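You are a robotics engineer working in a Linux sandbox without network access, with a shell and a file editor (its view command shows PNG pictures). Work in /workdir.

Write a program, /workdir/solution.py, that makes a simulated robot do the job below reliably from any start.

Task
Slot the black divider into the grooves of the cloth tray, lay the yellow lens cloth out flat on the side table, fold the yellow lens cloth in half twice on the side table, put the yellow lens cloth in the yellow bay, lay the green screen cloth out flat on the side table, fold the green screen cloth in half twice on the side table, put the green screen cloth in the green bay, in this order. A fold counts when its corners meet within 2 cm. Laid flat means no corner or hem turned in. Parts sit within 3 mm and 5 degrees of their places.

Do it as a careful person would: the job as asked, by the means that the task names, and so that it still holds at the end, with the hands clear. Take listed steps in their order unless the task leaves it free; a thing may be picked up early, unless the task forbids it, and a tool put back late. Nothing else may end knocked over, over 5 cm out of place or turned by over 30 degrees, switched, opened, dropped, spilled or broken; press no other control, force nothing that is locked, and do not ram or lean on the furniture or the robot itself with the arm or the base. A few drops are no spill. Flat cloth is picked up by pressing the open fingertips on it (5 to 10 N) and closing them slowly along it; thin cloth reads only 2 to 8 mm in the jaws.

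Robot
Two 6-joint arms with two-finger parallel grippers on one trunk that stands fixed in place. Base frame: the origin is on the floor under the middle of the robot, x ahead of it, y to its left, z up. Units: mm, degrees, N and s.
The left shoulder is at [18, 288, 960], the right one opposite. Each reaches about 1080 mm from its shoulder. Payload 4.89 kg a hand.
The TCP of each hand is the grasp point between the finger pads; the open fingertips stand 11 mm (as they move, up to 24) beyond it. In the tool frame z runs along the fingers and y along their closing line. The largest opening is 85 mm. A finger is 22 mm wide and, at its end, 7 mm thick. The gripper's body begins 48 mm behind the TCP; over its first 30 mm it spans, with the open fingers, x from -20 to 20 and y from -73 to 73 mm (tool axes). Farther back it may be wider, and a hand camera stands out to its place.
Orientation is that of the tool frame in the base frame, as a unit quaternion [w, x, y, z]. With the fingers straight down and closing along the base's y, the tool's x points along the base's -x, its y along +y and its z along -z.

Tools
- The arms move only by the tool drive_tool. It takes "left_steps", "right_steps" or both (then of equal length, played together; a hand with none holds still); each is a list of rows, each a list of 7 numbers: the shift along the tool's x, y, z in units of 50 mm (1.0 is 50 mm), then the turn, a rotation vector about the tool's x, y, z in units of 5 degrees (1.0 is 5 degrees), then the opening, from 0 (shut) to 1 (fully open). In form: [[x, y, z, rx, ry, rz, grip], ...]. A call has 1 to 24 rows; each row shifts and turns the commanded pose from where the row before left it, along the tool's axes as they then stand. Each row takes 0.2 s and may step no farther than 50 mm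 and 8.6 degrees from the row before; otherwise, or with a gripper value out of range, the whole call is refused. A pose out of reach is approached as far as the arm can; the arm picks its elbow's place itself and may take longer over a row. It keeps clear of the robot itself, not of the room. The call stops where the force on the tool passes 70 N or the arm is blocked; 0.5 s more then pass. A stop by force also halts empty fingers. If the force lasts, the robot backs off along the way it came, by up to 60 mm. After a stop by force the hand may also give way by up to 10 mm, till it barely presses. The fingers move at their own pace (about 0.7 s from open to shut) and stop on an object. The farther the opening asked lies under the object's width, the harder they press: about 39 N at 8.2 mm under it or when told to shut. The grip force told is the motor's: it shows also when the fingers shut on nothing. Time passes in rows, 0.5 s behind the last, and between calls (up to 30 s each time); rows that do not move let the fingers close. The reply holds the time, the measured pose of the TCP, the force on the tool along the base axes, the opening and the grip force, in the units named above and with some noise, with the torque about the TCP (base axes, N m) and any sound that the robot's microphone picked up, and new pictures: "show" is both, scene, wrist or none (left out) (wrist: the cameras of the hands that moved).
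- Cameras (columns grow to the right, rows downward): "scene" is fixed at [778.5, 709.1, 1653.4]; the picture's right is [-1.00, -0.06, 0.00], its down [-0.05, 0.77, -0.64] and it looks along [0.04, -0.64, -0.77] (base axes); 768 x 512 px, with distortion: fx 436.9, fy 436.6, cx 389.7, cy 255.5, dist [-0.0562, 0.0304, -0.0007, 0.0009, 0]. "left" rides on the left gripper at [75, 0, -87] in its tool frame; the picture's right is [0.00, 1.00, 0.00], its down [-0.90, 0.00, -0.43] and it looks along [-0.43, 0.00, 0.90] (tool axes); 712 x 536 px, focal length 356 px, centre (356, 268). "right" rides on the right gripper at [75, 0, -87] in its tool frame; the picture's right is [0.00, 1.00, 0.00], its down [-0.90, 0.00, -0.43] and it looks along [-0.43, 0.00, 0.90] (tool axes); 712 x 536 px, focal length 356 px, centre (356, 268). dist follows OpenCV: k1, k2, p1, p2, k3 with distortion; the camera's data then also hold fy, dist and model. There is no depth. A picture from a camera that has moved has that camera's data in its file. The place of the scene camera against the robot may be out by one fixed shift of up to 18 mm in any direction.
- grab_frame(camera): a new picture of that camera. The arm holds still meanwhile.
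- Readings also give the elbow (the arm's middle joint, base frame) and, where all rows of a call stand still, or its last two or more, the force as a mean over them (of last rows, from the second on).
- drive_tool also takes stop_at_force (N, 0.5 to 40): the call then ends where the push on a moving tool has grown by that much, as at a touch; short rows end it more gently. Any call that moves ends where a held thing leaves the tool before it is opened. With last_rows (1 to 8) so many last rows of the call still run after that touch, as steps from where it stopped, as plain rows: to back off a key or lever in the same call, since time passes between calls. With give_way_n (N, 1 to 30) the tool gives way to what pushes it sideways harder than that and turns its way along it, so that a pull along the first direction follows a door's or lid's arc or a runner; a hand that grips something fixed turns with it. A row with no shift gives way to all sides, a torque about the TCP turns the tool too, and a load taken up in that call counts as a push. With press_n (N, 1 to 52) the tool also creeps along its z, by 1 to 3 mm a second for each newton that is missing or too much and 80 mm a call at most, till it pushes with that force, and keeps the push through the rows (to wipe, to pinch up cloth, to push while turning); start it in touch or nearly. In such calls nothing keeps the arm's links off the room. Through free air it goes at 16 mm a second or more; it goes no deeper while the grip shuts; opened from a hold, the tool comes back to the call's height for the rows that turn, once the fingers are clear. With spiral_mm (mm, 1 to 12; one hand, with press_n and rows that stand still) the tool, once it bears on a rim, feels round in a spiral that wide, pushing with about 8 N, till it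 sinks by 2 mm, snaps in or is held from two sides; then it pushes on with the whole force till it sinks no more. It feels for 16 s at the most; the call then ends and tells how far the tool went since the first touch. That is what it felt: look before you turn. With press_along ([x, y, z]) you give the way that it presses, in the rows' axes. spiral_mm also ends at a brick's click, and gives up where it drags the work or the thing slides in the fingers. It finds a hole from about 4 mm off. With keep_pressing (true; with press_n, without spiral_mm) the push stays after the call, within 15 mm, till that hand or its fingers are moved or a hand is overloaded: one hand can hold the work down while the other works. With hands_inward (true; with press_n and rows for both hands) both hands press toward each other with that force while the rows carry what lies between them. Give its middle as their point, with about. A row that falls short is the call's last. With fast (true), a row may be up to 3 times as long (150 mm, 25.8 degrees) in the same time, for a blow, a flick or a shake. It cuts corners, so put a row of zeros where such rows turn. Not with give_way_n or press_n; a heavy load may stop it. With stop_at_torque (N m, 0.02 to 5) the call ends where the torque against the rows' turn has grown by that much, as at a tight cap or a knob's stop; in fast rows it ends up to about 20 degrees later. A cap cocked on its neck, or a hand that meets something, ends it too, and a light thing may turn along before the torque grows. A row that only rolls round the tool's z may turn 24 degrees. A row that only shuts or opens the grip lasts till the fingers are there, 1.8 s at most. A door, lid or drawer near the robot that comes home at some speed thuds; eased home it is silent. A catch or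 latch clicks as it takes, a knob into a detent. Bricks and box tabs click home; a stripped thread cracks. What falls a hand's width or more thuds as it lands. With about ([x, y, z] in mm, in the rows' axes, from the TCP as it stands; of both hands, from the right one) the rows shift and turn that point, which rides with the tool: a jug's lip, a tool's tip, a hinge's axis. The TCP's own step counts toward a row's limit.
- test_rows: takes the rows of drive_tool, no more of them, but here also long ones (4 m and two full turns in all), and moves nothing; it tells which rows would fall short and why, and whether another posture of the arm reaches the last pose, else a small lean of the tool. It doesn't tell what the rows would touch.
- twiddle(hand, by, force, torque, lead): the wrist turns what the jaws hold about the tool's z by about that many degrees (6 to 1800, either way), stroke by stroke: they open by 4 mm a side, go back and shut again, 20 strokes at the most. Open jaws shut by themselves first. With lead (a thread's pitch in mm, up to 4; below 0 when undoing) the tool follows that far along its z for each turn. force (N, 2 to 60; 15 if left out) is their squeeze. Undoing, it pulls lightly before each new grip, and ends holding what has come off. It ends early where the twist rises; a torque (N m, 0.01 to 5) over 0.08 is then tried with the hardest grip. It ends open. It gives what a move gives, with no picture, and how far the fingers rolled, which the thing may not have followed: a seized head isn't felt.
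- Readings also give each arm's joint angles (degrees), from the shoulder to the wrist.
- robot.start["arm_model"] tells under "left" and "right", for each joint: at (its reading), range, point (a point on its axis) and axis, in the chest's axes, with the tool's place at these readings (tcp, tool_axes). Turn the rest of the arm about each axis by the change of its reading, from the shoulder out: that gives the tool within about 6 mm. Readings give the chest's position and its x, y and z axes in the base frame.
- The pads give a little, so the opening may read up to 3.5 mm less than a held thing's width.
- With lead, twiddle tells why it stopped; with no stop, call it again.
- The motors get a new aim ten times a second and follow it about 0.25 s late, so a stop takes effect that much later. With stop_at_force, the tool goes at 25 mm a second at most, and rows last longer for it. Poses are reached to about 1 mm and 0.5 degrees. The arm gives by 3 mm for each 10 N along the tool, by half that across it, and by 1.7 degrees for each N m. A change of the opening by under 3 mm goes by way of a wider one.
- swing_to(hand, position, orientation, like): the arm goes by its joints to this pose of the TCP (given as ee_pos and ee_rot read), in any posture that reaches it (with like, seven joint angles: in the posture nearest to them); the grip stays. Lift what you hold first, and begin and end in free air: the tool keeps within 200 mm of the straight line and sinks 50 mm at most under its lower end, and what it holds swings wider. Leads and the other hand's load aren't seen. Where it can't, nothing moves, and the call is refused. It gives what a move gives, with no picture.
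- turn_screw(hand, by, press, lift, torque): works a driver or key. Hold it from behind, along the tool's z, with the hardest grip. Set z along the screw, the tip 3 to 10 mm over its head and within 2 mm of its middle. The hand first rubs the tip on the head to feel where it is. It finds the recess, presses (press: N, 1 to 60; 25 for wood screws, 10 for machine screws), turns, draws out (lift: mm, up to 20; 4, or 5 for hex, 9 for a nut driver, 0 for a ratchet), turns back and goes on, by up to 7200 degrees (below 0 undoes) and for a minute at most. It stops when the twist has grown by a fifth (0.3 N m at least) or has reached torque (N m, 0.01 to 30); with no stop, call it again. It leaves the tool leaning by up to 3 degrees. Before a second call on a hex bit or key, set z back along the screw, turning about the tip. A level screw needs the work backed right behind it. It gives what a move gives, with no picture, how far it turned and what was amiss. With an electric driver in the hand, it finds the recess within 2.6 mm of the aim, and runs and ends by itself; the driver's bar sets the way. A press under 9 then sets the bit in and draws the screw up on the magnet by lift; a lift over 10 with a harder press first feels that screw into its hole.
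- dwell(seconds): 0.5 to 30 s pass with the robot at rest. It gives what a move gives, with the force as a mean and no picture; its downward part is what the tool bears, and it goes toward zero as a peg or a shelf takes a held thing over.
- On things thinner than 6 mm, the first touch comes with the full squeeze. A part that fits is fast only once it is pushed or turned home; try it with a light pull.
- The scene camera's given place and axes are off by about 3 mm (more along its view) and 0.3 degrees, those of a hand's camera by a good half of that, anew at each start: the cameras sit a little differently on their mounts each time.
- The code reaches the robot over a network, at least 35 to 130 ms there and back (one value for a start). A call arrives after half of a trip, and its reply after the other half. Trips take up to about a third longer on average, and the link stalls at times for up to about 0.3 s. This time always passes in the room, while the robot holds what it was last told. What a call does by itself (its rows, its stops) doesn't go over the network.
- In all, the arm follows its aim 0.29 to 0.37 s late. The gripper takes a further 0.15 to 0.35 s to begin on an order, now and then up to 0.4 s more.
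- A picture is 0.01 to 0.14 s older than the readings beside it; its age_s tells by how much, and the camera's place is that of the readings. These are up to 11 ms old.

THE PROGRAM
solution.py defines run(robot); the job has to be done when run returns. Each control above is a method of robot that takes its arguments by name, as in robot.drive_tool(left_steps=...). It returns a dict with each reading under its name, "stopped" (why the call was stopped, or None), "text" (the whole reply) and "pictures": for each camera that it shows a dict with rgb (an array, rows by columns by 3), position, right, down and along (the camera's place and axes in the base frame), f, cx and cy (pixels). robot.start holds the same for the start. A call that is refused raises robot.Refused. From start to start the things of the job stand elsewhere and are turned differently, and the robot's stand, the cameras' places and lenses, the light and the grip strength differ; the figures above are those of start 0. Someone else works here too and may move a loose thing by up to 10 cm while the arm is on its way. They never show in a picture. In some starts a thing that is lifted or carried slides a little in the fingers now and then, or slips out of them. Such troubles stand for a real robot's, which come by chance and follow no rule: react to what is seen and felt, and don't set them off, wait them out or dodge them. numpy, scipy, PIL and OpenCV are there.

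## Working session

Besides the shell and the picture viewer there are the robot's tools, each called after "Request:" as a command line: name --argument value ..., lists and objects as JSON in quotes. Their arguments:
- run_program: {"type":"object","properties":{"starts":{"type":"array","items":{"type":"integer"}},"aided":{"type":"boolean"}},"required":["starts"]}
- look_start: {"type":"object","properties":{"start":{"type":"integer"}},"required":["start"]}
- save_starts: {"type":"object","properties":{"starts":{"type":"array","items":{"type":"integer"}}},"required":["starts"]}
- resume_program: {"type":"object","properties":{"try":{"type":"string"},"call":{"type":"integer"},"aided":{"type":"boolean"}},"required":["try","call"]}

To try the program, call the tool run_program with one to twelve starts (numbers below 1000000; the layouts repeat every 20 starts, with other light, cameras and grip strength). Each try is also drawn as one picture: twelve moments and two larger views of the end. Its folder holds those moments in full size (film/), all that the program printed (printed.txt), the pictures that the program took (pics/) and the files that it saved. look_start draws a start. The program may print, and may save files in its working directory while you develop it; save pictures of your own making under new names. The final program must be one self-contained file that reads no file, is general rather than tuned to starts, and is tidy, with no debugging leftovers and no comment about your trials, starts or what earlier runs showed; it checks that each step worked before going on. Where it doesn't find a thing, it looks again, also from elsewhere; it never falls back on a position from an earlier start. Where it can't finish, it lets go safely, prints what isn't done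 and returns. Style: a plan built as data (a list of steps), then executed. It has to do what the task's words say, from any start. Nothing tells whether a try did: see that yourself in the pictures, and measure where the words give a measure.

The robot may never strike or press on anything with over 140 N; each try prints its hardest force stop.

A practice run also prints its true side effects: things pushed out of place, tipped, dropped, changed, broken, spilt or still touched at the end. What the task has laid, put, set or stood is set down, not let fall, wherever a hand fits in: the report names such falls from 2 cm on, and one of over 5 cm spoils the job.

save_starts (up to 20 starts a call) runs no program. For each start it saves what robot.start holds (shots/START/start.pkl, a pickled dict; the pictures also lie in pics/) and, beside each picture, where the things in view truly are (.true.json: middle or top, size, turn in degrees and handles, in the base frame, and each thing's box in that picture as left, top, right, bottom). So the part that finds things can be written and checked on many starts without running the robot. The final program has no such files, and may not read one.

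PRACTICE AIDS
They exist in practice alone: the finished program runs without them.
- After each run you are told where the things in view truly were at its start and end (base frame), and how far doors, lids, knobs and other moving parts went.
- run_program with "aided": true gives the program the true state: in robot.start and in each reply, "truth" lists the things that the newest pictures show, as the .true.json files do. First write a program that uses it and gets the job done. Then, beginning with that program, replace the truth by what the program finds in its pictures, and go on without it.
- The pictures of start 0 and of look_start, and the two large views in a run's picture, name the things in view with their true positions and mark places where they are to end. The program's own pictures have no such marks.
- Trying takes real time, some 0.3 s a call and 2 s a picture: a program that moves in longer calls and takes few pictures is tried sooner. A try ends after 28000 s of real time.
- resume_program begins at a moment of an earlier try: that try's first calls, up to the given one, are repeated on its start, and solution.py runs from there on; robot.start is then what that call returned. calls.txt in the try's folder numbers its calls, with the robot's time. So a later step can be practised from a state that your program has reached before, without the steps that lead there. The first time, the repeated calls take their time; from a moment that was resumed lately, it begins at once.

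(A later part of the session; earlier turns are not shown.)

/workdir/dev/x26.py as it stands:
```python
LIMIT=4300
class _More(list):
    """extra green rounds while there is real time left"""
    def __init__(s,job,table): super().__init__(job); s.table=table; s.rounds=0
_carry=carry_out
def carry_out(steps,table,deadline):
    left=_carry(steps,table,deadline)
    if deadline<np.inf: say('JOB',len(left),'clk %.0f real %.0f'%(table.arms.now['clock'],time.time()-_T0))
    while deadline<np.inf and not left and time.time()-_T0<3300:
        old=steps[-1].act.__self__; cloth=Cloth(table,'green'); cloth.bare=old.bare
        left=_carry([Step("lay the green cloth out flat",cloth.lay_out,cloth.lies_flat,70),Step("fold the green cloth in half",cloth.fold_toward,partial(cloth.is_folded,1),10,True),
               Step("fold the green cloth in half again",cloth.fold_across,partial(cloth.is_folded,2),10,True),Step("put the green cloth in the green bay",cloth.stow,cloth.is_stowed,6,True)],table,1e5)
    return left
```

```bash
cd /workdir; ls; ls dev; wc -l dev/core.py dev/table.py dev/cloth.py dev/main.py dev/dbg.py dev/x26.py solution.py
```

```text
dev
pics
runs
shots
solution.py
start0
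acc.py
an17.py
an17b.py
bay.py
bd.py
build.py
cloth.py
cloth_010.py
core.py
corners.py
dbg.py
exp1.py
exp2.py
exp3.py
exp4.py
exp5.py
exp6.py
f1.py
f1s.py
fake.py
fl.py
g.png
g2.png
g2.py
grid.py
halves.py
hd.py
lib0.py
lint.py
m0.png
m12.png
m18.png
m6.png
main.py
mid.py
mont.py
old
pic.py
picks.py
qd.py
qd2.py
seq.py
slide.py
stats.py
stows.py
sum.py
t1.py
t2.py
t3.py
t4.py
table.py
tiles.py
vis.py
x13.py
x14.py
x15.py
x16.py
x17.py
x18.py
x26.py
x27d.py
   347 dev/core.py
   540 dev/table.py
   568 dev/cloth.py
    64 dev/main.py
    68 dev/dbg.py
    13 dev/x26.py
  1600 solution.py
  3200 total
```

```bash
cd /workdir; cat dev/cloth.py
```

```text
# ---------------------------------------------------------------- seeing cloth

CLOTH = 243.0
Grip = namedtuple("Grip", "edge out yaw")  # a point of the outline, the way out of the cloth there, and the hand's yaw


class Corner:
    """A point of a cloth's outline, with how little it looks like one of the four sewn corners."""

    def __init__(self, view, index):
        border = view.border
        self.sides = [np.roll(border, -index, 0), np.roll(border[::-1], index + 1, 0)]
        lines = [fit_line(side[6:32]) for side in self.sides]
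        self.hems = [way for _, way in lines]
        self.out = -unit(self.hems[0] + self.hems[1])
        near = np.vstack([side[:12] for side in self.sides])
        self.at = near[np.argmax(near @ self.out)]
        apex = crossing(*lines)
        blunt = min(norm(near - apex).min(), 30.0)
        if blunt < 5:
            self.at = (apex + self.at) / 2
        angle = np.degrees(np.arccos(np.clip(self.hems[0] @ self.hems[1], -1, 1)))
        straight = min(map(self.straight_run, self.sides))
        self.flaw = (max(abs(angle - 90) - 6, 0) / 8 + max(blunt - 3, 0) / 2 + max(50 - straight, 0) / 20
                     + max(view.creased(patch(self.at - 26 * self.out, self.out, 40, 60), 95) - 1.2, 0))

    def grip(self, near):
        return Grip(self.at, self.out, jaw_yaw(self.out, near))

    @staticmethod
    def straight_run(side):
        for length in range(20, 60, 5):
            run = side[4:length]
            if np.abs((run - run[0]) @ across(unit(run[-1] - run[0]))).max() > 1.5 + 0.018 * length:
                break
        return length - 5


class ClothView:
    """One cloth as it lies on the table, seen from above."""

    def __init__(self, views, region):
        self.region, self.border = region, outline(region)
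        self.side = np.sqrt(cv2.contourArea(self.border.astype(np.float32)))
        self.middle = self.border.mean(0)
        self.core = grown(region, -4)
        shades = [np.log(cv2.GaussianBlur(v.rgb.astype(np.float32).sum(2), (0, 0), 1.3) + 20) for v in views]
        seen = [grown(v.seen, -4) for v in views]
        self.creases = 100 * sum(np.hypot(*np.gradient(s)) * ok for s, ok in zip(shades, seen)) / np.maximum(sum(seen), 1)
        self.corners = [Corner(self, index) for index in self.sharp_points()]
        self.quad = quad = fit_quad(self.border)
        self.lengths = norm(np.roll(quad, -1, 0) - quad)
        self.tips = np.array([self.border[np.argmin(norm(self.border - corner))] for corner in quad])
        self.missing = norm(self.tips - quad)
        self.outs = [unit(unit(quad[k] - quad[k - 1]) + unit(quad[k] - quad[k - 3])) for k in range(4)]
        self.stray = max(abs(cv2.pointPolygonTest(quad.astype(np.float32), tuple(p), True)) for p in self.border[::3])
        self.views = views  #D

    def creased(self, points, percentile):
        creases = self.creases[cell(points)][self.core[cell(points)]]
        return float(np.percentile(creases, percentile)) if len(creases) > 20 else 10.0

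    def sharp_points(self):
        a, b = np.roll(self.border, 18, 0) - self.border, np.roll(self.border, -18, 0) - self.border
        angles = np.degrees(np.arctan2(b[:, 0] * a[:, 1] - b[:, 1] * a[:, 0], (a * b).sum(1))) % 360
        found = []
        for index in np.argsort(angles):
            if angles[index] < 145 and all(abs(wrap(index - other, len(angles))) > 22 for other in found):
                found.append(index)
        return found

    def is_sheet(self):
        """Spread out, though perhaps not to its very corners."""
        return self.side > CLOTH - 16 and self.lengths.min() > CLOTH - 32 and self.missing.max() < 45

    def is_flat(self):
        return self.side > CLOTH - 10 and self.lengths.min() > CLOTH - 14 and self.missing.max() < 7.5 and self.stray < 7.5

    def is_smooth(self, margin):
        """No hem or sharp wrinkle shows farther than the margin from the outline."""
        return (self.creases[grown(self.region, -margin)] > 4).sum() < 20

    def is_folded(self, times):
        """Layers that do not meet make the outline wider than half the cloth, or show a hem well inside it."""
        excess = self.lengths - [CLOTH / 2, CLOTH / times] * 2
        least, most = (((-9, -14) * 2, (5.5, 13) * 2), (-9, (6, 12, 12, 6.5)))[times - 1]
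        return bool(np.all((least < excess) & (excess < most))) and self.stray < 12 and self.is_smooth(20 if times == 1 else 28)


# ---------------------------------------------------------------- handling cloth

OPENING, BITE, TILT = 46.0, 9.0, 3.0  # a pinch: the jaws' opening, how far one finger starts off the hem, and their tilt
DEPTH = OPENING - BITE
UPPER_LAYER = (30.0, 22.0)  # a pinch that leaves the layers beneath: its opening, and how far inside the hem it is set
TWO_LAYERS = 5.3  # a pinch of two layers keeps the jaws at least this far apart
OVERHANG, SCOOP = 30.0, 58.0  # a packet is clamped where it juts over the table's edge, with the tool leaning so far


class Cloth:
    """The work on one cloth. Each check leaves the view that the next piece of work starts from."""

    def __init__(self, table, colour):
        self.table, self.arms, self.colour = table, table.arms, colour
        self.at = table.at
        self.dice = np.random.default_rng(0)
        self.dice = np.random.default_rng(abs(START))  #D
        self.other = next(name for name in COLOURS if name != colour)
        self.foreign = np.zeros(SHAPE, bool)
        self.view = self.bare = None
        self.best, self.mends, self.clearings, self.searches, self.bunched = 0.0, 0, 0, 0, []

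    def see(self, pictures, height=1.0, colour=None):
        table = self.table
        views = [TopView(picture, table.z + height) for picture in pictures]
        mask = agreed(views, [v.colour(colour or self.colour) for v in views])
        self.foreign = grown(grown(agreed(views, [v.colour(self.other) for v in views]), -2), 6)
        found = regions(mask & ~table.tray.holds(GRID, 3), 2500)
        return ClothView(views, found[0]) if found else None

    def look_at(self, place):
        table = self.table
        poses = {h: self.at(h, (min(place[0], table.edge + 142), place[1] + SIDE[h] * 110), 310, 0) for h in HANDS}
        pictures = self.arms.pictures(poses, gaps=dict.fromkeys(HANDS, FULL_GAP))
        table.note([TopView(picture, table.z) for picture in pictures])
        return self.see(pictures)

    def look(self):
        """The cloth in both hands' cameras; it is searched for if it is not at the work spot."""
        table = self.table
        self.view = self.look_at((table.edge + 142, table.spot))
        if self.view is None:
            self.view = next(filter(None, map(self.see, table.overviews())), None)
        if self.view and abs(self.view.middle[1] - table.spot) > 150:
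            self.view = self.look_at((self.view.middle[0], np.clip(self.view.middle[1], table.spot - 150, table.spot + 150)))
        dview(self, self.view, "look")  #D
        return self.view

    def peek(self, hand, place):
        view = self.see(self.arms.pictures({hand: self.at(hand, place, 230, 0)}, gaps={hand: FULL_GAP}))
        if view is None:
            raise Setback(f"the {self.colour} cloth is not in view")
        dview(self, view, "peek")  #D
        return view

    def is_free(self, edge, out):
        """Whether the fingers find only this cloth and the bare table around this point of the outline."""
        finger, jaws = patch(edge + 15 * out, out, 16, 26), patch(edge - 11 * out, out, 68, 28)
        return finger[:, 0].max() > self.table.edge + 8 and not (
            (self.table.taken | self.foreign)[cell(jaws)].any() or self.table.tray.holds(jaws, 14).any())

    # -- single moves

    def pinch_poses(self, hand, grip, opening=OPENING, tilt=TILT):
        middle = grip.edge + grip.out * (BITE - opening / 2)
        return [self.at(hand, middle, height, grip.yaw, level_jaws=True, lean=-tilt * grip.out) for height in (70, 4)]

    def can_pinch(self, grips):
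        return all(self.is_free(grip.edge, grip.out) and None not in self.pinch_poses(h, grip) for h, grip in grips.items())

    def work_jaws(self, outs, first, last, press):
        """Change the opening while pressing on the table, so that the inner finger stays where it is."""
        rows, count = {}, 11
        for hand, out in outs.items():
            shift = self.arms.measured(hand)[1].T @ np.append(out, 0) * (last - first) / 2 / count / 50
            gaps = np.linspace(first, last, count + 1)[1:] / FULL_GAP
            rows[hand] = [[*map(float, shift), 0, 0, 0, float(gap)] for gap in gaps] + [[0.0] * 6 + [last / FULL_GAP]]
        self.arms.fingers(dict.fromkeys(outs, [first] * 3), press_n=press)
        self.arms.drive(rows, press_n=press)

    def pinch(self, grips, opening=OPENING, tilt=TILT):
        """One finger pins the cloth; the other starts just off its edge and slides up to the first. Tells whether that caught it."""
        arms, self.view = self.arms, None
        poses = {h: self.pinch_poses(h, grip, opening, tilt) for h, grip in grips.items()}
        idle = {h: self.table.aside(h) for h in HANDS if h not in grips and not arms.holds(h)}
        arms.move({**{h: poses[h][0] for h in grips}, **idle}, {h: poses[h][1] for h in grips}, gaps=dict.fromkeys(grips, opening))
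        self.work_jaws({h: grip.out for h, grip in grips.items()}, opening, 0.0, 7)
        g0 = {h: arms.gap(h) for h in grips}  #D
        arms.move({h: arms.shifted(h, 20 * UP) for h in grips}, step=8)
        say("PINCH", caller(), [(h[0], g0[h], arms.gap(h)) for h in grips])  #D
        return all(map(arms.holds, grips))

    def grasp(self, grips, *how):
        if not self.pinch(grips, *how):
            raise Setback("the pinch missed the cloth")

    def iron(self, grips, stroke=66.0, top=0.0):
        """A pinch played backward: one finger pins the cloth, the other strokes it out to the hem."""
        arms, self.view = self.arms, None
        poses = {h: [self.at(h, grip.edge, top + height, grip.yaw, level_jaws=True, lean=2 * grip.out) for height in (45, 5)]
                 for h, grip in grips.items()}
        arms.move(*({h: poses[h][k] for h in grips} for k in (0, 1)), gaps=dict.fromkeys(grips, 0.0))
        self.work_jaws({h: grip.out for h, grip in grips.items()}, 0.0, stroke, 6)
        arms.move({h: arms.shifted(h, 60 * UP) for h in grips}, step=25)

    def handle(self, view):
        """The point of a heap that is nearest to its middle and has nothing else beneath it."""
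        table, points = self.table, GRID[view.core]
        crowded = grown(table.taken | ~grown(view.region, 2) & self.foreign, 45)[view.core]
        costs = norm(points - points.mean(0)) + 500 * crowded + 5000 * table.tray.holds(points, 45)
        return points[np.argmin(costs)] if costs.min() < 5000 else None

    def carry_heap(self, middle, goal):
        """Take a cloth by its middle and let it down at another place."""
        arms, table, self.view = self.arms, self.table, None
        hand = "left" if middle[1] > table.spot + 50 else "right"
        yaw = table.tray_yaw() if table.tray.holds(middle) else 0.0
        arms.move({hand: self.at(hand, middle, 150, yaw), OTHER[hand]: table.aside(OTHER[hand])},
                  {hand: self.at(hand, middle, 62, yaw)}, gaps={hand: 60.0})
        arms.touch(hand, self.at(hand, middle, -10, yaw), force=5)
        arms.fingers({hand: np.linspace(60, 0, 12)}, press_n=7)
        arms.move({hand: self.at(hand, middle, 290, yaw)}, {hand: self.at(hand, goal, 290, 0)}, step=30, holding=[hand], rest=2)
        arms.move({hand: self.at(hand, goal, 60, 0)}, step=25, holding=[hand])
        arms.touch(hand, self.at(hand, goal, 15, 0))
        table.let_go({hand: np.zeros(2)})

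    def fetch(self, view):
        """Bring the cloth to the work spot, from the table or out of the tray."""
        place = view and self.handle(view)
        self.carry_heap(self.find_in_tray() if place is None else place, (self.table.edge + 130, self.table.spot))

    # -- from a heap to a sheet

    def pick_up(self, view):
        """Take the heap by the point that looks most like a free corner; the ends of a whole diagonal are sure to be corners.

        After it has hung bunched, the choice is left more to chance, and a small pinch takes only the upper layers.
        """
        def doubt(corner):
            return (min(corner.flaw, 9) + self.dice.uniform(0, 2 + 3 * len(self.bunched))
                    + max(corner.at[0] - self.table.edge - 300, 0) / 8 - 8 * (norm(view.border - corner.at).max() > 1.2 * CLOTH)
                    + 10 * any(norm(corner.at - held) < 70 for held in self.bunched[-1:]))
        opening, inside = UPPER_LAYER if len(self.bunched) % 3 == 2 else (40.0, 0.0)
        for corner in sorted(view.corners, key=doubt):
            for hand in HANDS if corner.at[1] > self.table.spot else HANDS[::-1]:
                grip = corner.grip(0)
                if self.can_pinch({hand: grip}):
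                    self.grasp({hand: grip._replace(edge=grip.edge - inside * grip.out)}, opening)
                    return hand
        self.fetch(view)
        raise Setback("no edge of the cloth was free")

    def trail(self, hand):
        """Hang the cloth from one hand, then draw it out along the table."""
        arms, table, side = self.arms, self.table, SIDE[hand]
        x, start, tip = table.edge + 140, table.spot - side * 160, arms.tip(hand)
        arms.move({hand: self.at(hand, (min(tip[0], x + 50), tip[1]), 220, arms.yaw(hand))},
                  {hand: self.at(hand, (x, start), 335, 0)}, step=38, holding=[hand], rest=2)
        arms.move({hand: self.at(hand, (x, start + side * 285), 60, 0)},
                  {hand: self.at(hand, (x, start + side * 335), 35, 0, lean=(0, -side * 15))}, step=28, holding=[hand])

    def both(self, ahead, height, width, yaws):
        """The hands side by side over the work spot, so far beyond the table's front edge."""
        table = self.table
        middle = table.spot - table.away * max(width / 2 - 120, 0)
        return {h: self.at(h, (table.edge + ahead, middle + SIDE[h] * width / 2), height, yaws[h]) for h in HANDS}

    def level_yaws(self):
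        """The hands' yaws once the line between them is turned parallel to the table's edge."""
        turn = wrap(90 - heading(self.arms.tip("left") - self.arms.tip("right")))
        return {h: wrap(self.arms.yaw(h) + turn) for h in HANDS}

    def stretch(self, yaws, least):
        """Lift the cloth and part the hands till it is taut; gives the width at which it hangs easy."""
        arms = self.arms
        width = np.clip(norm(arms.tip("left") - arms.tip("right")) - 20, least, 250)
        arms.move(self.both(80, CLOTH + 4, width, yaws), step=35, holding=HANDS)
        arms.move(self.both(80, CLOTH + 4, 1.35 * CLOTH, yaws), step=2.5, stop_at_force=1.5, holding=HANDS)
        say("  taut at %.0f" % norm(arms.tip("left") - arms.tip("right")))  #D
        return norm(arms.tip("left") - arms.tip("right")) - 10
< truncated lines 272-314 >
...: corner.at, holder: held})[hand], -90, 90)
                say("NOTE N%.1f" % corner.flaw)  #D
                if self.pinch({hand: corner.grip(yaw)}, opening):
                    self.lay_down()
                    self.bunched = []
                    return
                opening = OPENING
            elif self.pinch({hand: tip.grip(0)}):
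                yaws = {h: SIDE[h] * 80 for h in HANDS} if diagonal else self.level_yaws()
                width = self.stretch(yaws, 215 if diagonal else 140)
                self.drape(width, yaws, 220 if diagonal else 238, 4)
                table.let_go({holder: np.zeros(2)})
                holder, worst = hand, 9.0 if width > CLOTH else 4.0
        raise Setback("no two neighbouring corners were found")

    def hem_ends(self, view):
        """Grips on two corners with one straight hem between them, if the view shows any; the near hem is best."""
        pairs, shortest = [], 160 if view.side > 180 else CLOTH - 20
        if view.is_sheet() and view.missing[[0, 3]].max() < 22:
            pairs.append((-1.0, [(view.tips[k], view.outs[k]) for k in (0, 3)]))
        for a, b in itertools.combinations(view.corners, 2):
            length, way = norm(b.at - a.at), unit(b.at - a.at)
            aligned = min(max(hem @ way for hem in a.hems), max(-hem @ way for hem in b.hems))
            if shortest < length < CLOTH + 14 and aligned > 0.9 and max(a.flaw, b.flaw) < (4 if view.side < 222 else 9):
                cost = a.flaw + b.flaw + abs(length - CLOTH) / 8 + 3 * abs(way[0]) + (a.at[0] + b.at[0]) / 70
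                pairs.append((cost, [(c.at, c.out) for c in (a, b)]))
        for _, ends in sorted(pairs, key=lambda pair: pair[0]):
            ends = dict(zip(HANDS, sorted(ends, key=lambda end: -end[0][1])))
            yaws = self.hem_yaws({h: edge for h, (edge, _) in ends.items()})
            grips = {h: Grip(edge, out, jaw_yaw(out, yaws[h])) for h, (edge, out) in ends.items()}
            if abs(yaws["left"] + 90) < 65 and self.can_pinch(grips):
                return grips
        return None

    def corner_grips(self, view, corners, inside=(0, 0, 0, 0)):
        """Grips at corners of a sheet: the left hand for the left ones, the camera outward."""
        hands, yaws = ("right", "right", "left", "left"), (135, 45, -45, -135)
        return {hands[k]: Grip(view.quad[k] - inside[k] * view.outs[k], view.outs[k], jaw_yaw(view.outs[k], yaws[k])) for k in corners}

    def make_room(self):
        """Move the other cloth back toward the tray if it reaches into the work spot."""
        table = self.table
        self.clearings += 1
        view = self.see(next(table.overviews()), colour=self.other)
        place = view and self.handle(view)
        if place is not None and (table.away * (view.border[:, 1] - table.spot)).max() > -150:
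            say("NOTE room")  #D
            self.carry_heap(place, table.tray.middle + (0, table.away * 160))

    def lay_out(self):
        """One round toward a flat cloth: fetch it, open it up, lay it anew by a hem, or stroke out its corners."""
        table, view = self.table, self.view or self.look()
        best, mends, self.best, self.mends = self.best, self.mends, 0.0, 0
        self.searches = 0 if view else self.searches + 1
        if self.searches > 7:
            raise Hopeless(f"the {self.colour} cloth is lost")
        if view is None:
            self.fetch(None)
            return
        curled = [k for k in range(4) if view.missing[k] > 6]
        if view.is_sheet() and view.side > CLOTH - 13 and curled and mends % 3 < 2:
            say("NOTE iron", curled)  #D
            self.best, self.mends = best, mends + 1
            self.iron(self.corner_grips(view, curled, np.minimum(2 * view.missing + 24, 60)))
            return
        hopeful = view.side > best + 5 or view.is_sheet() and mends < 15
        grips = self.hem_ends(view) if hopeful else None
        if grips:
            say("NOTE relay")  #D
            self.best, self.mends = max(best, view.side), mends + 3 - mends % 3
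            opening, inside = UPPER_LAYER if view.side < 0.75 * CLOTH else (OPENING, 0.0)
            self.grasp({h: grip._replace(edge=grip.edge - inside * grip.out) for h, grip in grips.items()}, opening)
            self.lay_down(norm(self.arms.tip("left") - self.arms.tip("right")) + 2)
        else:
            intruding = self.foreign & ~table.tray.holds(GRID, 30) & (abs(GRID[..., 1] - table.spot) < 140)
            if intruding.sum() > 1000 and self.clearings < 3:
                self.make_room()
                view = self.look() or view
            self.open_up(view)

    def lies_flat(self):
        """Flat, clear of other things and square enough to the table to be folded there."""
        view = self.look()
        return bool(view and view.is_flat() and view.quad[:, 0].min() > self.table.edge + 3
                    and abs(unit(view.quad[1] - view.quad[0])[1]) < 0.26 and self.can_pinch(self.corner_grips(view, (1, 2)))
                    and self.is_free(view.quad[[2, 3]].mean(0), np.array([0.0, 1.0])))

    # -- folding

    def arch(self, starts, ends, peak, last, angles, leans=None):
        """Carry the held edge along part of a half ellipse; starts and ends give each hand's place and yaw."""
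        stages = []
        for angle in np.radians(angles):
            share, height = (1 - np.cos(angle)) / 2, last + (peak - last) * np.sin(angle)
            stages.append({h: self.at(h, p + share * (ends[h][0] - p), height, yaw + share * wrap(ends[h][1] - yaw),
                                      lean=leans[h] * share ** 4 if leans else (0, 0)) for h, (p, yaw) in starts.items()})
        return stages

    def slid(self, picture, tip, out):
        """How far a corner of the lower layer has moved from where its tip was."""
        points = GRID[grown(TopView(picture, self.table.z + 1).colour(self.colour), -1) & (norm(GRID - tip) < 50)]
        if len(points) < 200:
            return np.zeros(2)
        shift = points[points @ out > (points @ out).max() - 2].mean(0) + 2.5 * out - tip
        say("  slid", np.round(shift, 1))  #D
        return shift if 4 < norm(shift) < 45 else np.zeros(2)

    def fold_toward(self):
        """Both hands bring the far corners onto the near ones."""
        arms, view = self.arms, self.view
        near = self.corner_grips(view, (3, 0), [DEPTH] * 4)
        self.grasp(self.corner_grips(view, (2, 1)))
        starts = {h: (arms.tip(h)[:2], arms.yaw(h)) for h in HANDS}
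        ends = {h: (grip.edge - (5, 3), grip.yaw) for h, grip in near.items()}
        *stages, last = self.arch(starts, ends, 80, 7, np.arange(24, 145, 20))
        pictures = arms.pictures(last, *stages, step=18, holding=HANDS)
        shifts = [self.slid(picture, view.tips[k], view.outs[k]) for picture, k in zip(pictures, (3, 0))]
        ends = {h: (ends[h][0] + (shift[0], np.mean(shifts, 0)[1]), ends[h][1]) for h, shift in zip(HANDS, shifts)}
        leans = {h: -60 * grip.out for h, grip in near.items()}
        arms.move(*self.arch(starts, ends, 80, 16, (156, 168, 180), leans), step=12, holding=HANDS)
        self.table.let_go({h: 40 * grip.out for h, grip in near.items()}, wider=13, climb=22)

    def left_end(self):
        quad = self.view.quad
        out = unit(quad[2] + quad[3] - quad[0] - quad[1])
        return Grip(quad[[2, 3]].mean(0), out, jaw_yaw(out, 0))

    def fold_across(self):
        """One hand takes both layers at the middle of the left end and lays them on the right end."""
        arms, hand, grip, goal = self.arms, "right", self.left_end(), self.view.quad[[0, 1]].mean(0)
        opening, tilt = vary("G", (46.0, 3.0), (46.0, 4.5), (54.0, 3.7))  #D
        self.grasp({hand: grip}, opening, tilt)
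        if arms.gap(hand) < TWO_LAYERS:
            arms.move({hand: arms.shifted(hand, -9 * UP)})
            self.table.let_go({hand: 40 * grip.out})
            raise Setback("the pinch caught only one layer")
        start, end = (arms.tip(hand)[:2], grip.yaw), (goal + (opening - BITE - 6) * grip.out, grip.yaw)
        arms.move(*self.arch({hand: start}, {hand: end}, 72, 15, np.arange(20, 181, 20)), step=18, holding=[hand])
        self.table.let_go({hand: -(opening + 4) * grip.out})

    def inspect(self, times):
        """A close look at the folded cloth."""
        table = self.table
        place = np.array([table.edge + 100, table.spot - 60 * (times - 1)])
        for higher in (0, 60):
            self.view = self.see([table.close_look("right", place, 160 + higher, 0)], 3.5 * times)
            if self.view is None or norm(self.view.middle + (15, 0) - place) < 45:
                break
            place = self.view.middle + (15, 0)
        dview(self, self.view, "half" if times == 1 else "quarter")  #D
        return self.view

    def is_folded(self, times):
        return bool(self.inspect(times)) and self.view.is_folded(times) and (times == 2 or self.can_pinch({"right": self.left_end()}))

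    # -- stowing

    def push_to_edge(self, view):
        """Slide the packet a little over the table's front edge; gives its four corners' place, but for the droop, and its diagonal."""
        arms, table, hand = self.arms, self.table, "right"
        for _ in range(4):
            far, way = view.quad[[1, 2]].mean(0), unit(view.quad[1] + view.quad[2] - view.quad[0] - view.quad[3])
            corners = view.quad[1] - (CLOTH / 2 - 2) * way
            push = corners[0] - table.edge + OVERHANG
            say("  push %.1f" % push)  #D
            if push < 6:
                return corners, unit(way + across(way))
            arms.move(*({hand: self.at(hand, far + (24, 0), height, 0)} for height in (60, 2)), gaps={hand: 56.0})
            arms.fingers({hand: [56.0] * 2}, press_n=3)
            arms.move({hand: arms.shifted(hand, (far[0] + 10 - push - arms.tip(hand)[0], 0, 0))}, step=8, press_n=3)
            arms.move({hand: arms.shifted(hand, (6, 0, 40))}, step=20)
            view = self.peek(hand, (table.edge + 45, far[1]))
        raise Setback("the packet does not slide to the table's edge")

    def take_packet(self, corners, inward):
        """The lower finger rises along the table's side and gathers the drooping layers; the packet is lifted by its four corners."""
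        arms, table, hand, yaw = self.arms, self.table, "right", jaw_yaw(inward, 135)
        lower = corners + inward * (table.edge - 12.5 - corners[0]) / inward[0] + (0, 8)
        place = lower + 33 * inward

        def scoop(back, height):
            return {hand: self.at(hand, place - back * inward, height, yaw, lean=SCOOP * inward)}
        arms.move(scoop(90, 90), scoop(70, -7), gaps={hand: FULL_GAP})
        arms.move(scoop(0, -7), step=16)
        arms.move(scoop(0, 24), step=6)
        dshots(arms, "scoop", [hand])  #D
        arms.fingers({hand: [55.0, 25.0, 0.0]})
        dshots(arms, "clamp", [hand])  #D
        g0 = arms.gap(hand)  #D
        above = place + (45, 0)
        arms.move(scoop(-10, 60), {hand: self.at(hand, above, 210, yaw)}, step=20, holding=[hand])
        say("PINCH stow", [("r", g0, arms.gap(hand))])  #D
        picture = arms.pictures({"left": self.at("left", above + (0, 320), 230, -90)}, gaps={"left": FULL_GAP}, holding=[hand])[0]
        dpic("hang", picture)  #D
        if TopView(picture, table.z).colour(self.colour)[cell(patch(above - (0, 15), toward(0), 220, 130))].sum() > 150:
            raise Setback("not all layers are in the jaws")

    def lay_in_bay(self):
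        """Draw the hanging packet in over one corner of the bay and along its diagonal."""
        arms, hand, bay = self.arms, "right", self.table.bay(self.colour)
        ahead = bay.way * np.sign(bay.way[0])
        way, middle = -unit(ahead + across(ahead)), bay.middle + 6 * ahead
        trailing = 12 if self.colour == "yellow" else 0

        def over(along, height):
            return {hand: self.at(hand, middle + along * way, height, jaw_yaw(way, 135), lean=-trailing * way)}
        arms.move(over(-148, 190), step=30, rest=1, holding=[hand])
        arms.move(over(-108, 100), over(-41, 66), over(33, FLOOR + 12), step=12, holding=[hand])
        arms.fingers({hand: 22.0})
        arms.move(over(44, FLOOR + 17), over(70, FLOOR + 17), over(70, 120), step=12)
        dbay(self, self.table.over_tray())  #D
        arms.move({hand: self.at(hand, bay.middle, 120, jaw_yaw(way, 135))})  #D
        self.iron({hand: Grip(bay.middle + 32 * way, way, jaw_yaw(way, 135))}, 52.0, FLOOR + 7)

    def stow(self):
        table, view, self.view = self.table, self.view, None
        empty = TopView(table.sight_tray(), table.z + FLOOR)
        self.bare = self.bare or np.median(empty.grain()[table.bay(self.colour).holds(GRID, -20)])
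        self.take_packet(*self.push_to_edge(view))
        self.lay_in_bay()

    def in_tray(self, picture):
        """Where the cloth shows inside the tray; on a floor of its own colour it shows by its weave."""
        table = self.table
        view, bay = TopView(picture, table.z + FLOOR + 6), table.bay(self.colour)
        grain, bare = view.grain(), self.bare or 255
        weave = np.percentile(grain[bay.holds(GRID, -20)], 60)
        floor = bay.holds(GRID, 10) & (grain <= max(0.45 * bare + 0.55 * weave, 1.35 * bare))
        found = regions(grown(view.colour(self.colour) & view.seen & table.tray.holds(GRID) & ~floor, 2), 2500)
        found = found and regions(grown(found[0], -16), 200)
        return grown(found[0], 10) if found else None

    def find_in_tray(self):
        """A place to take the cloth by, well clear of the tray's walls."""
        table = self.table
        region = self.in_tray(table.over_tray())
        if region is None:
            raise Setback(f"the {self.colour} cloth is not in view")
        middle = GRID[region].mean(0)
        bay = min(map(table.bay, COLOURS), key=lambda bay: norm(bay.middle - middle))
        return bay.middle + unit(middle - bay.middle) * min(norm(middle - bay.middle), 25)

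    def is_stowed(self):
        """It lies in its bay, still a small smooth square, and nothing of it leans on a wall or on the divider."""
        table, bay = self.table, self.table.bay(self.colour)
        picture = table.over_tray()
        dbay(self, picture)  #D
        floor, region = TopView(picture, table.z + FLOOR), self.in_tray(picture)
        if region is None or (floor.colour(self.colour) & floor.seen & bay.holds(GRID, 40) & ~bay.holds(GRID, 10)).sum() > 400:
            say("BAY none or over the rim")  #D
            return False
        box = Box.around(GRID[region])
        say("BAY %.0f %.0f fill %.2f" % (box.length, box.width, region.sum() / box.length / box.width))  #D
        square = CLOTH / 2 - 8 < box.width and box.length < CLOTH / 2 + 30 and region.sum() > 0.73 * box.length * box.width
        return square and bay.holds(box.middle) and ClothView([TopView(picture, table.z + FLOOR + 6)], region).is_smooth(28)
```

```bash
cd /workdir; sed -n 268,318p dev/cloth.py; cat dev/main.py dev/dbg.py dev/x26.py dev/build.py
```

```text
        arms.move(self.both(80, CLOTH + 4, width, yaws), step=35, holding=HANDS)
        arms.move(self.both(80, CLOTH + 4, 1.35 * CLOTH, yaws), step=2.5, stop_at_force=1.5, holding=HANDS)
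        say("  taut at %.0f" % norm(arms.tip("left") - arms.tip("right")))  #D
        return norm(arms.tip("left") - arms.tip("right")) - 10

    def drape(self, width, yaws, end, low, turn=0):
        """Draw the cloth that hangs between the hands over the table's front edge onto the table."""
        path = [(-18, CLOTH + 4, 0), (-18, 120, 0), (end - 70, 35, 0.45), (end, low, 1)]
        self.arms.move(*(self.both(ahead, height, width, {h: yaws[h] + SIDE[h] * turn * share for h in HANDS})
                         for ahead, height, share in path), step=26, holding=HANDS)

    @staticmethod
    def hem_yaws(places):
        """The yaws at which the jaws close across the line between two places, cameras outward."""
        turn = wrap(heading(places["left"] - places["right"]) - 90)
        return {h: turn - SIDE[h] * 90 for h in HANDS}

    def lay_down(self, width=None):
        """Lay the cloth down from two neighbouring corners."""
        yaws = {h: np.copysign(90, yaw) for h, yaw in self.level_yaws().items()}
        if width is None:
            width = self.stretch(yaws, 160)
        else:
            self.arms.move(self.both(80, CLOTH + 4, width, yaws), step=35, holding=HANDS)
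        self.drape(width, yaws, CLOTH - 8, 4, 45)
        self.table.let_go({h: 50 * toward(SIDE[h] * 45) for h in HANDS})

    def open_up(self, view):
        """Hand the cloth on from tip to tip till the hands have two neighbouring corners, and lay it down from them."""
        arms, table = self.arms, self.table
        holder, worst, opening = self.pick_up(view), 0.0, 38.0
        self.trail(holder)
        for _ in range(6):
            hand, held = OTHER[holder], arms.tip(holder)[:2]
            corners = self.peek(hand, (table.edge + 125, table.spot + SIDE[hand] * 60)).corners
            reach = {c: norm(c.at - held) / CLOTH for c in corners
                     if SIDE[hand] * (c.at - held)[1] > 60 and self.can_pinch({hand: c.grip(0)})}
            tip = max(reach, key=reach.get, default=None)
            if tip is None or reach[tip] < 0.62:
                self.bunched.append(held)
                raise Setback("the cloth hangs bunched")
            say("  trail length %.0f flaw %.1f worst %.1f" % (reach[tip] * CLOTH, tip.flaw, worst))  #D
            diagonal = reach[tip] > 1.1
            neighbours = [c for c in reach if 0.6 + 0.02 * min(c.flaw, 4) < reach[c] < 1.03 and c.flaw < max(worst, 2.5 * diagonal)]
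            if neighbours:
                corner = min(neighbours, key=lambda c: c.flaw + c.at[0] / 15)
                yaw = np.clip(self.hem_yaws({hand: corner.at, holder: held})[hand], -90, 90)
                say("NOTE N%.1f" % corner.flaw)  #D
                if self.pinch({hand: corner.grip(yaw)}, opening):
                    self.lay_down()
                    self.bunched = []


# ---------------------------------------------------------------- the plan

TIME_LIMIT = 4000.0
Step = namedtuple("Step", "what act done tries needs_last", defaults=(False,))


def plan(table):
    """The steps of the job, and those that tidy up whether or not the job got done."""
    divider = Divider(table)
    stand = Stand(table, divider)
    job = [Step("find the table and the tray", table.survey, lambda: table.felt, 3),
           Step("slot the divider into the tray", divider.slot, divider.seated, 8),
           Step("slide the divider's stand out of the way", stand.park, stand.is_parked, 4)]
    for colour in ("yellow", "green"):
        cloth = Cloth(table, colour)
        job += [Step(f"lay the {colour} cloth out flat", cloth.lay_out, cloth.lies_flat, 90),
                Step(f"fold the {colour} cloth in half", cloth.fold_toward, partial(cloth.is_folded, 1), 14, True),
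                Step(f"fold the {colour} cloth in half again", cloth.fold_across, partial(cloth.is_folded, 2), 20, True),
                Step(f"put the {colour} cloth in the {colour} bay", cloth.stow, cloth.is_stowed, 8, True)]
    tidying = [Step("slide the divider's stand back", stand.put_back, stand.is_back, 4),
               Step("take the hands clear", table.withdraw, table.hands_clear, 2)]
    return job, tidying


def carry_out(steps, table, deadline):
    """Do and check each step; after a failure go back to the last step whose result still holds. Gives what is left."""
    def guarded(call):
        try:
            return call()
        except (Setback, table.arms.robot.Refused) as trouble:
            say("SETBACK", trouble)  #D
            if call != table.free_hands:
                guarded(table.free_hands)
            return False

    index, tries = 0, Counter()
    while index < len(steps) and tries[index] < steps[index].tries and table.arms.now["clock"] < deadline:
        if dtime(deadline): break  #D
        say("STEP", steps[index].what, tries[index], "clk %.0f" % table.arms.now["clock"])  #D
        tries[index] += 1
        try:
            guarded(steps[index].act)
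        except Hopeless as reason:
            print(f"Giving up: {reason}.")
            break
        if guarded(steps[index].done):
            index += 1
            continue
        while steps[index].needs_last and not guarded(steps[index - 1].done):
            index -= 1
    return steps[index:]


def run(robot):
    table = Table(Arms(robot))
    job, tidying = plan(table)
    job = dplan(job, table)  #D
    left = carry_out(job, table, TIME_LIMIT)
    if table.felt:
        left += [rest for step in tidying for rest in carry_out([step], table, np.inf)]
    say("END", len(left), "clk %.0f real %.0f" % (table.arms.now["clock"], time.time() - _T0))  #D
    print("Not done: " + "; ".join(step.what for step in left) if left else "All steps are done and checked.")


import os, time, sys, pickle, builtins, traceback
START=int(os.getcwd().split('start')[-1].split('_')[0]) if 'start' in os.getcwd() else -1
_LOG=open('log.txt','a',buffering=1) if START>=0 else sys.stdout
def say(*a): builtins.print(*a,file=_LOG)
def caller():
    f=sys._getframe(2)
    return (f.f_back if f.f_code.co_name=='grasp' else f).f_code.co_name
_RNG=np.random.default_rng(abs(START)+7)
def vary(tag,*options):
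    k=int(_RNG.integers(len(options))); say('VARY %s%d'%(tag,options.index(options[k]))); return options[k]
_T0=time.time(); _N=[0]; _K=[0]
def dcall(arms,r,rows):
    _N[0]+=1
    s='#%d t%.0f clk %.1f'%(_N[0],time.time()-_T0,r.get('clock',0))
    for h in rows:
        e=np.linalg.norm(np.array(r[h+'_ee_pos'])-arms.aim[h][0])
        s+=' %s[%d] %s e%.0f F%s g%.1f'%(h[0].upper(),len(rows[h]),np.round(r[h+'_ee_pos']).astype(int).tolist(),e,r[h+'_force'],r[h+'_finger_gap'])
    if r.get('stopped'): s+=' STOP '+str(r['stopped'])[:70]
    lines=[l for l in r['text'].split('\n') if not any(l.startswith(p) for p in('clock','left_','right_','chest','left joints','right joints','stopped in'))]
    if lines: s+=' || '+' '.join(lines)[:200]
    say(s)
def dpic(name,pic):
    _K[0]+=1; cv2.imwrite('d%02d_%s_%d.jpg'%(_K[0],name,START),pic['rgb'][::-1,::-1,::-1],[1,92])
def dshots(arms,name,cams):
    if SHOTS:
        for c in cams: dpic(name+c[0],arms.robot.grab_frame(camera=c)['pictures'][c])
def dtruth(arms,key,grab=False):
    t=arms.now.get('truth')
    if t is not None and grab: t=arms.robot.grab_frame(camera='scene').get('truth')
    for o in t or []:
        if key in o['name']: say('   T',o['name'],o.get('centre'),o.get('yaw'),o.get('tilt'),o.get('foot_top_z'))
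def dview(cloth,v,name):
    if v is None: say('  view none',name); return
    good=sorted(v.corners,key=lambda c:c.flaw)[:4]
    im=np.ascontiguousarray(v.views[0].rgb[:,:,::-1]).copy(); _K[0]+=1
    px=lambda p:(int(round(p[1]-ORIGIN[1])),int(round(p[0]-ORIGIN[0])))
    if name in('look','peek'):
        for p in v.border[::12]: cv2.circle(im,px(p),0,(0,0,255),-1)
        for c in v.corners:
            cv2.line(im,px(c.at+c.out*5),px(c.at+c.out*18),(255,0,0) if c.flaw<2.5 else (0,0,255),1)
        (x0,x1),(y0,y1)=(570,970),(-370,170)
    else:
        for p in v.quad: cv2.circle(im,px(p),1,(0,0,255),-1)
        (x0,x1),(y0,y1)=(580,800),(-220,110)
    im=im[int(x0-ORIGIN[0]):int(x1-ORIGIN[0]),int(y0-ORIGIN[1]):int(y1-ORIGIN[1])][::-1,::-1].copy()
    cr=np.percentile(v.creases[grown(v.region,-6)],[95,99.5]) if grown(v.region,-6).any() else (0,0)
    text='s%.0f m%.0f y%.0f c%.1f '%(v.side,v.missing.max(),v.stray,cr[1])+' '.join('%.0f'%l for l in v.lengths)
    cv2.putText(im,text,(4,im.shape[0]-8),0,0.45,(0,0,0),3); cv2.putText(im,text,(4,im.shape[0]-8),0,0.45,(255,255,255),1)
    cv2.imwrite('d%02d_%s_%d.png'%(_K[0],name,START),im)
    say('  view d%02d'%_K[0],name,'side %.0f'%v.side,'sides',np.round(v.lengths).astype(int).tolist(),'miss',np.round(v.missing,1).tolist(),'stray %.1f crease %.1f %.1f'%(v.stray,*cr),'mid',np.round(v.middle).tolist(),'flaws',[round(c.flaw,1) for c in good])
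    if name!='peek' and (name!='look' or v.side>225):
        pickle.dump(dict(colour=cloth.colour,z=cloth.table.z,pictures=_LAST[:]),open('v%02d_%s.pkl'%(_K[0],name),'wb'))
_LAST=[]
_pictures=Arms.pictures
def _dpictures(self,*a,**k):
    r=_pictures(self,*a,**k); _LAST[:]=r; return r
Arms.pictures=_dpictures
def dbay(cloth,picture):
    dpic('bay',picture)
    pickle.dump(dict(colour=cloth.colour,z=cloth.table.z,tray=tuple(cloth.table.tray),bare=cloth.bare,after=picture),open('v%02d_bay.pkl'%_K[0],'wb'))
def dfit(arms,pictures,rough):
    _K[0]+=1; t=[o for o in arms.now.get('truth') or [] if o['name']=='black divider']; say('   T',t and (t[0]['centre'],t[0]['yaw'],t[0]['tilt']))
    pickle.dump((pictures,tuple(rough),t),open('fit%02d.pkl'%_K[0],'wb'))
def dtime(deadline): return deadline<np.inf and time.time()-_T0>LIMIT
SHOTS=True; LIMIT=3300
def dplan(job,table): return job
LIMIT=4300
class _More(list):
    """extra green rounds while there is real time left"""
    def __init__(s,job,table): super().__init__(job); s.table=table; s.rounds=0
_carry=carry_out
def carry_out(steps,table,deadline):
    left=_carry(steps,table,deadline)
    if deadline<np.inf: say('JOB',len(left),'clk %.0f real %.0f'%(table.arms.now['clock'],time.time()-_T0))
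    while deadline<np.inf and not left and time.time()-_T0<3300:
        old=steps[-1].act.__self__; cloth=Cloth(table,'green'); cloth.bare=old.bare
        left=_carry([Step("lay the green cloth out flat",cloth.lay_out,cloth.lies_flat,70),Step("fold the green cloth in half",cloth.fold_toward,partial(cloth.is_folded,1),10,True),
               Step("fold the green cloth in half again",cloth.fold_across,partial(cloth.is_folded,2),10,True),Step("put the green cloth in the green bay",cloth.stow,cloth.is_stowed,6,True)],table,1e5)
    return left
import sys,re
parts=['core','table','cloth','main']
src=''.join(open('dev/%s.py'%p).read() for p in parts)
if sys.argv[1]=='final':
    out=[];dedent=None
    for l in src.split('\n'):
        ind=len(l)-len(l.lstrip())
        if l.endswith('#D'):
            if l.strip().startswith('try:'): dedent=ind
            elif l.strip().startswith('finally:'): dedent=None
            continue
        out.append(l[4:] if dedent is not None else l)
    src='\n'.join(out)
else:
    src+=open('dev/dbg.py').read()+''.join(open(f).read() for f in sys.argv[2:])
compile(src,'solution.py','exec'); open('solution.py','w').write(src); print(len(src.split('\n')),'lines')
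```

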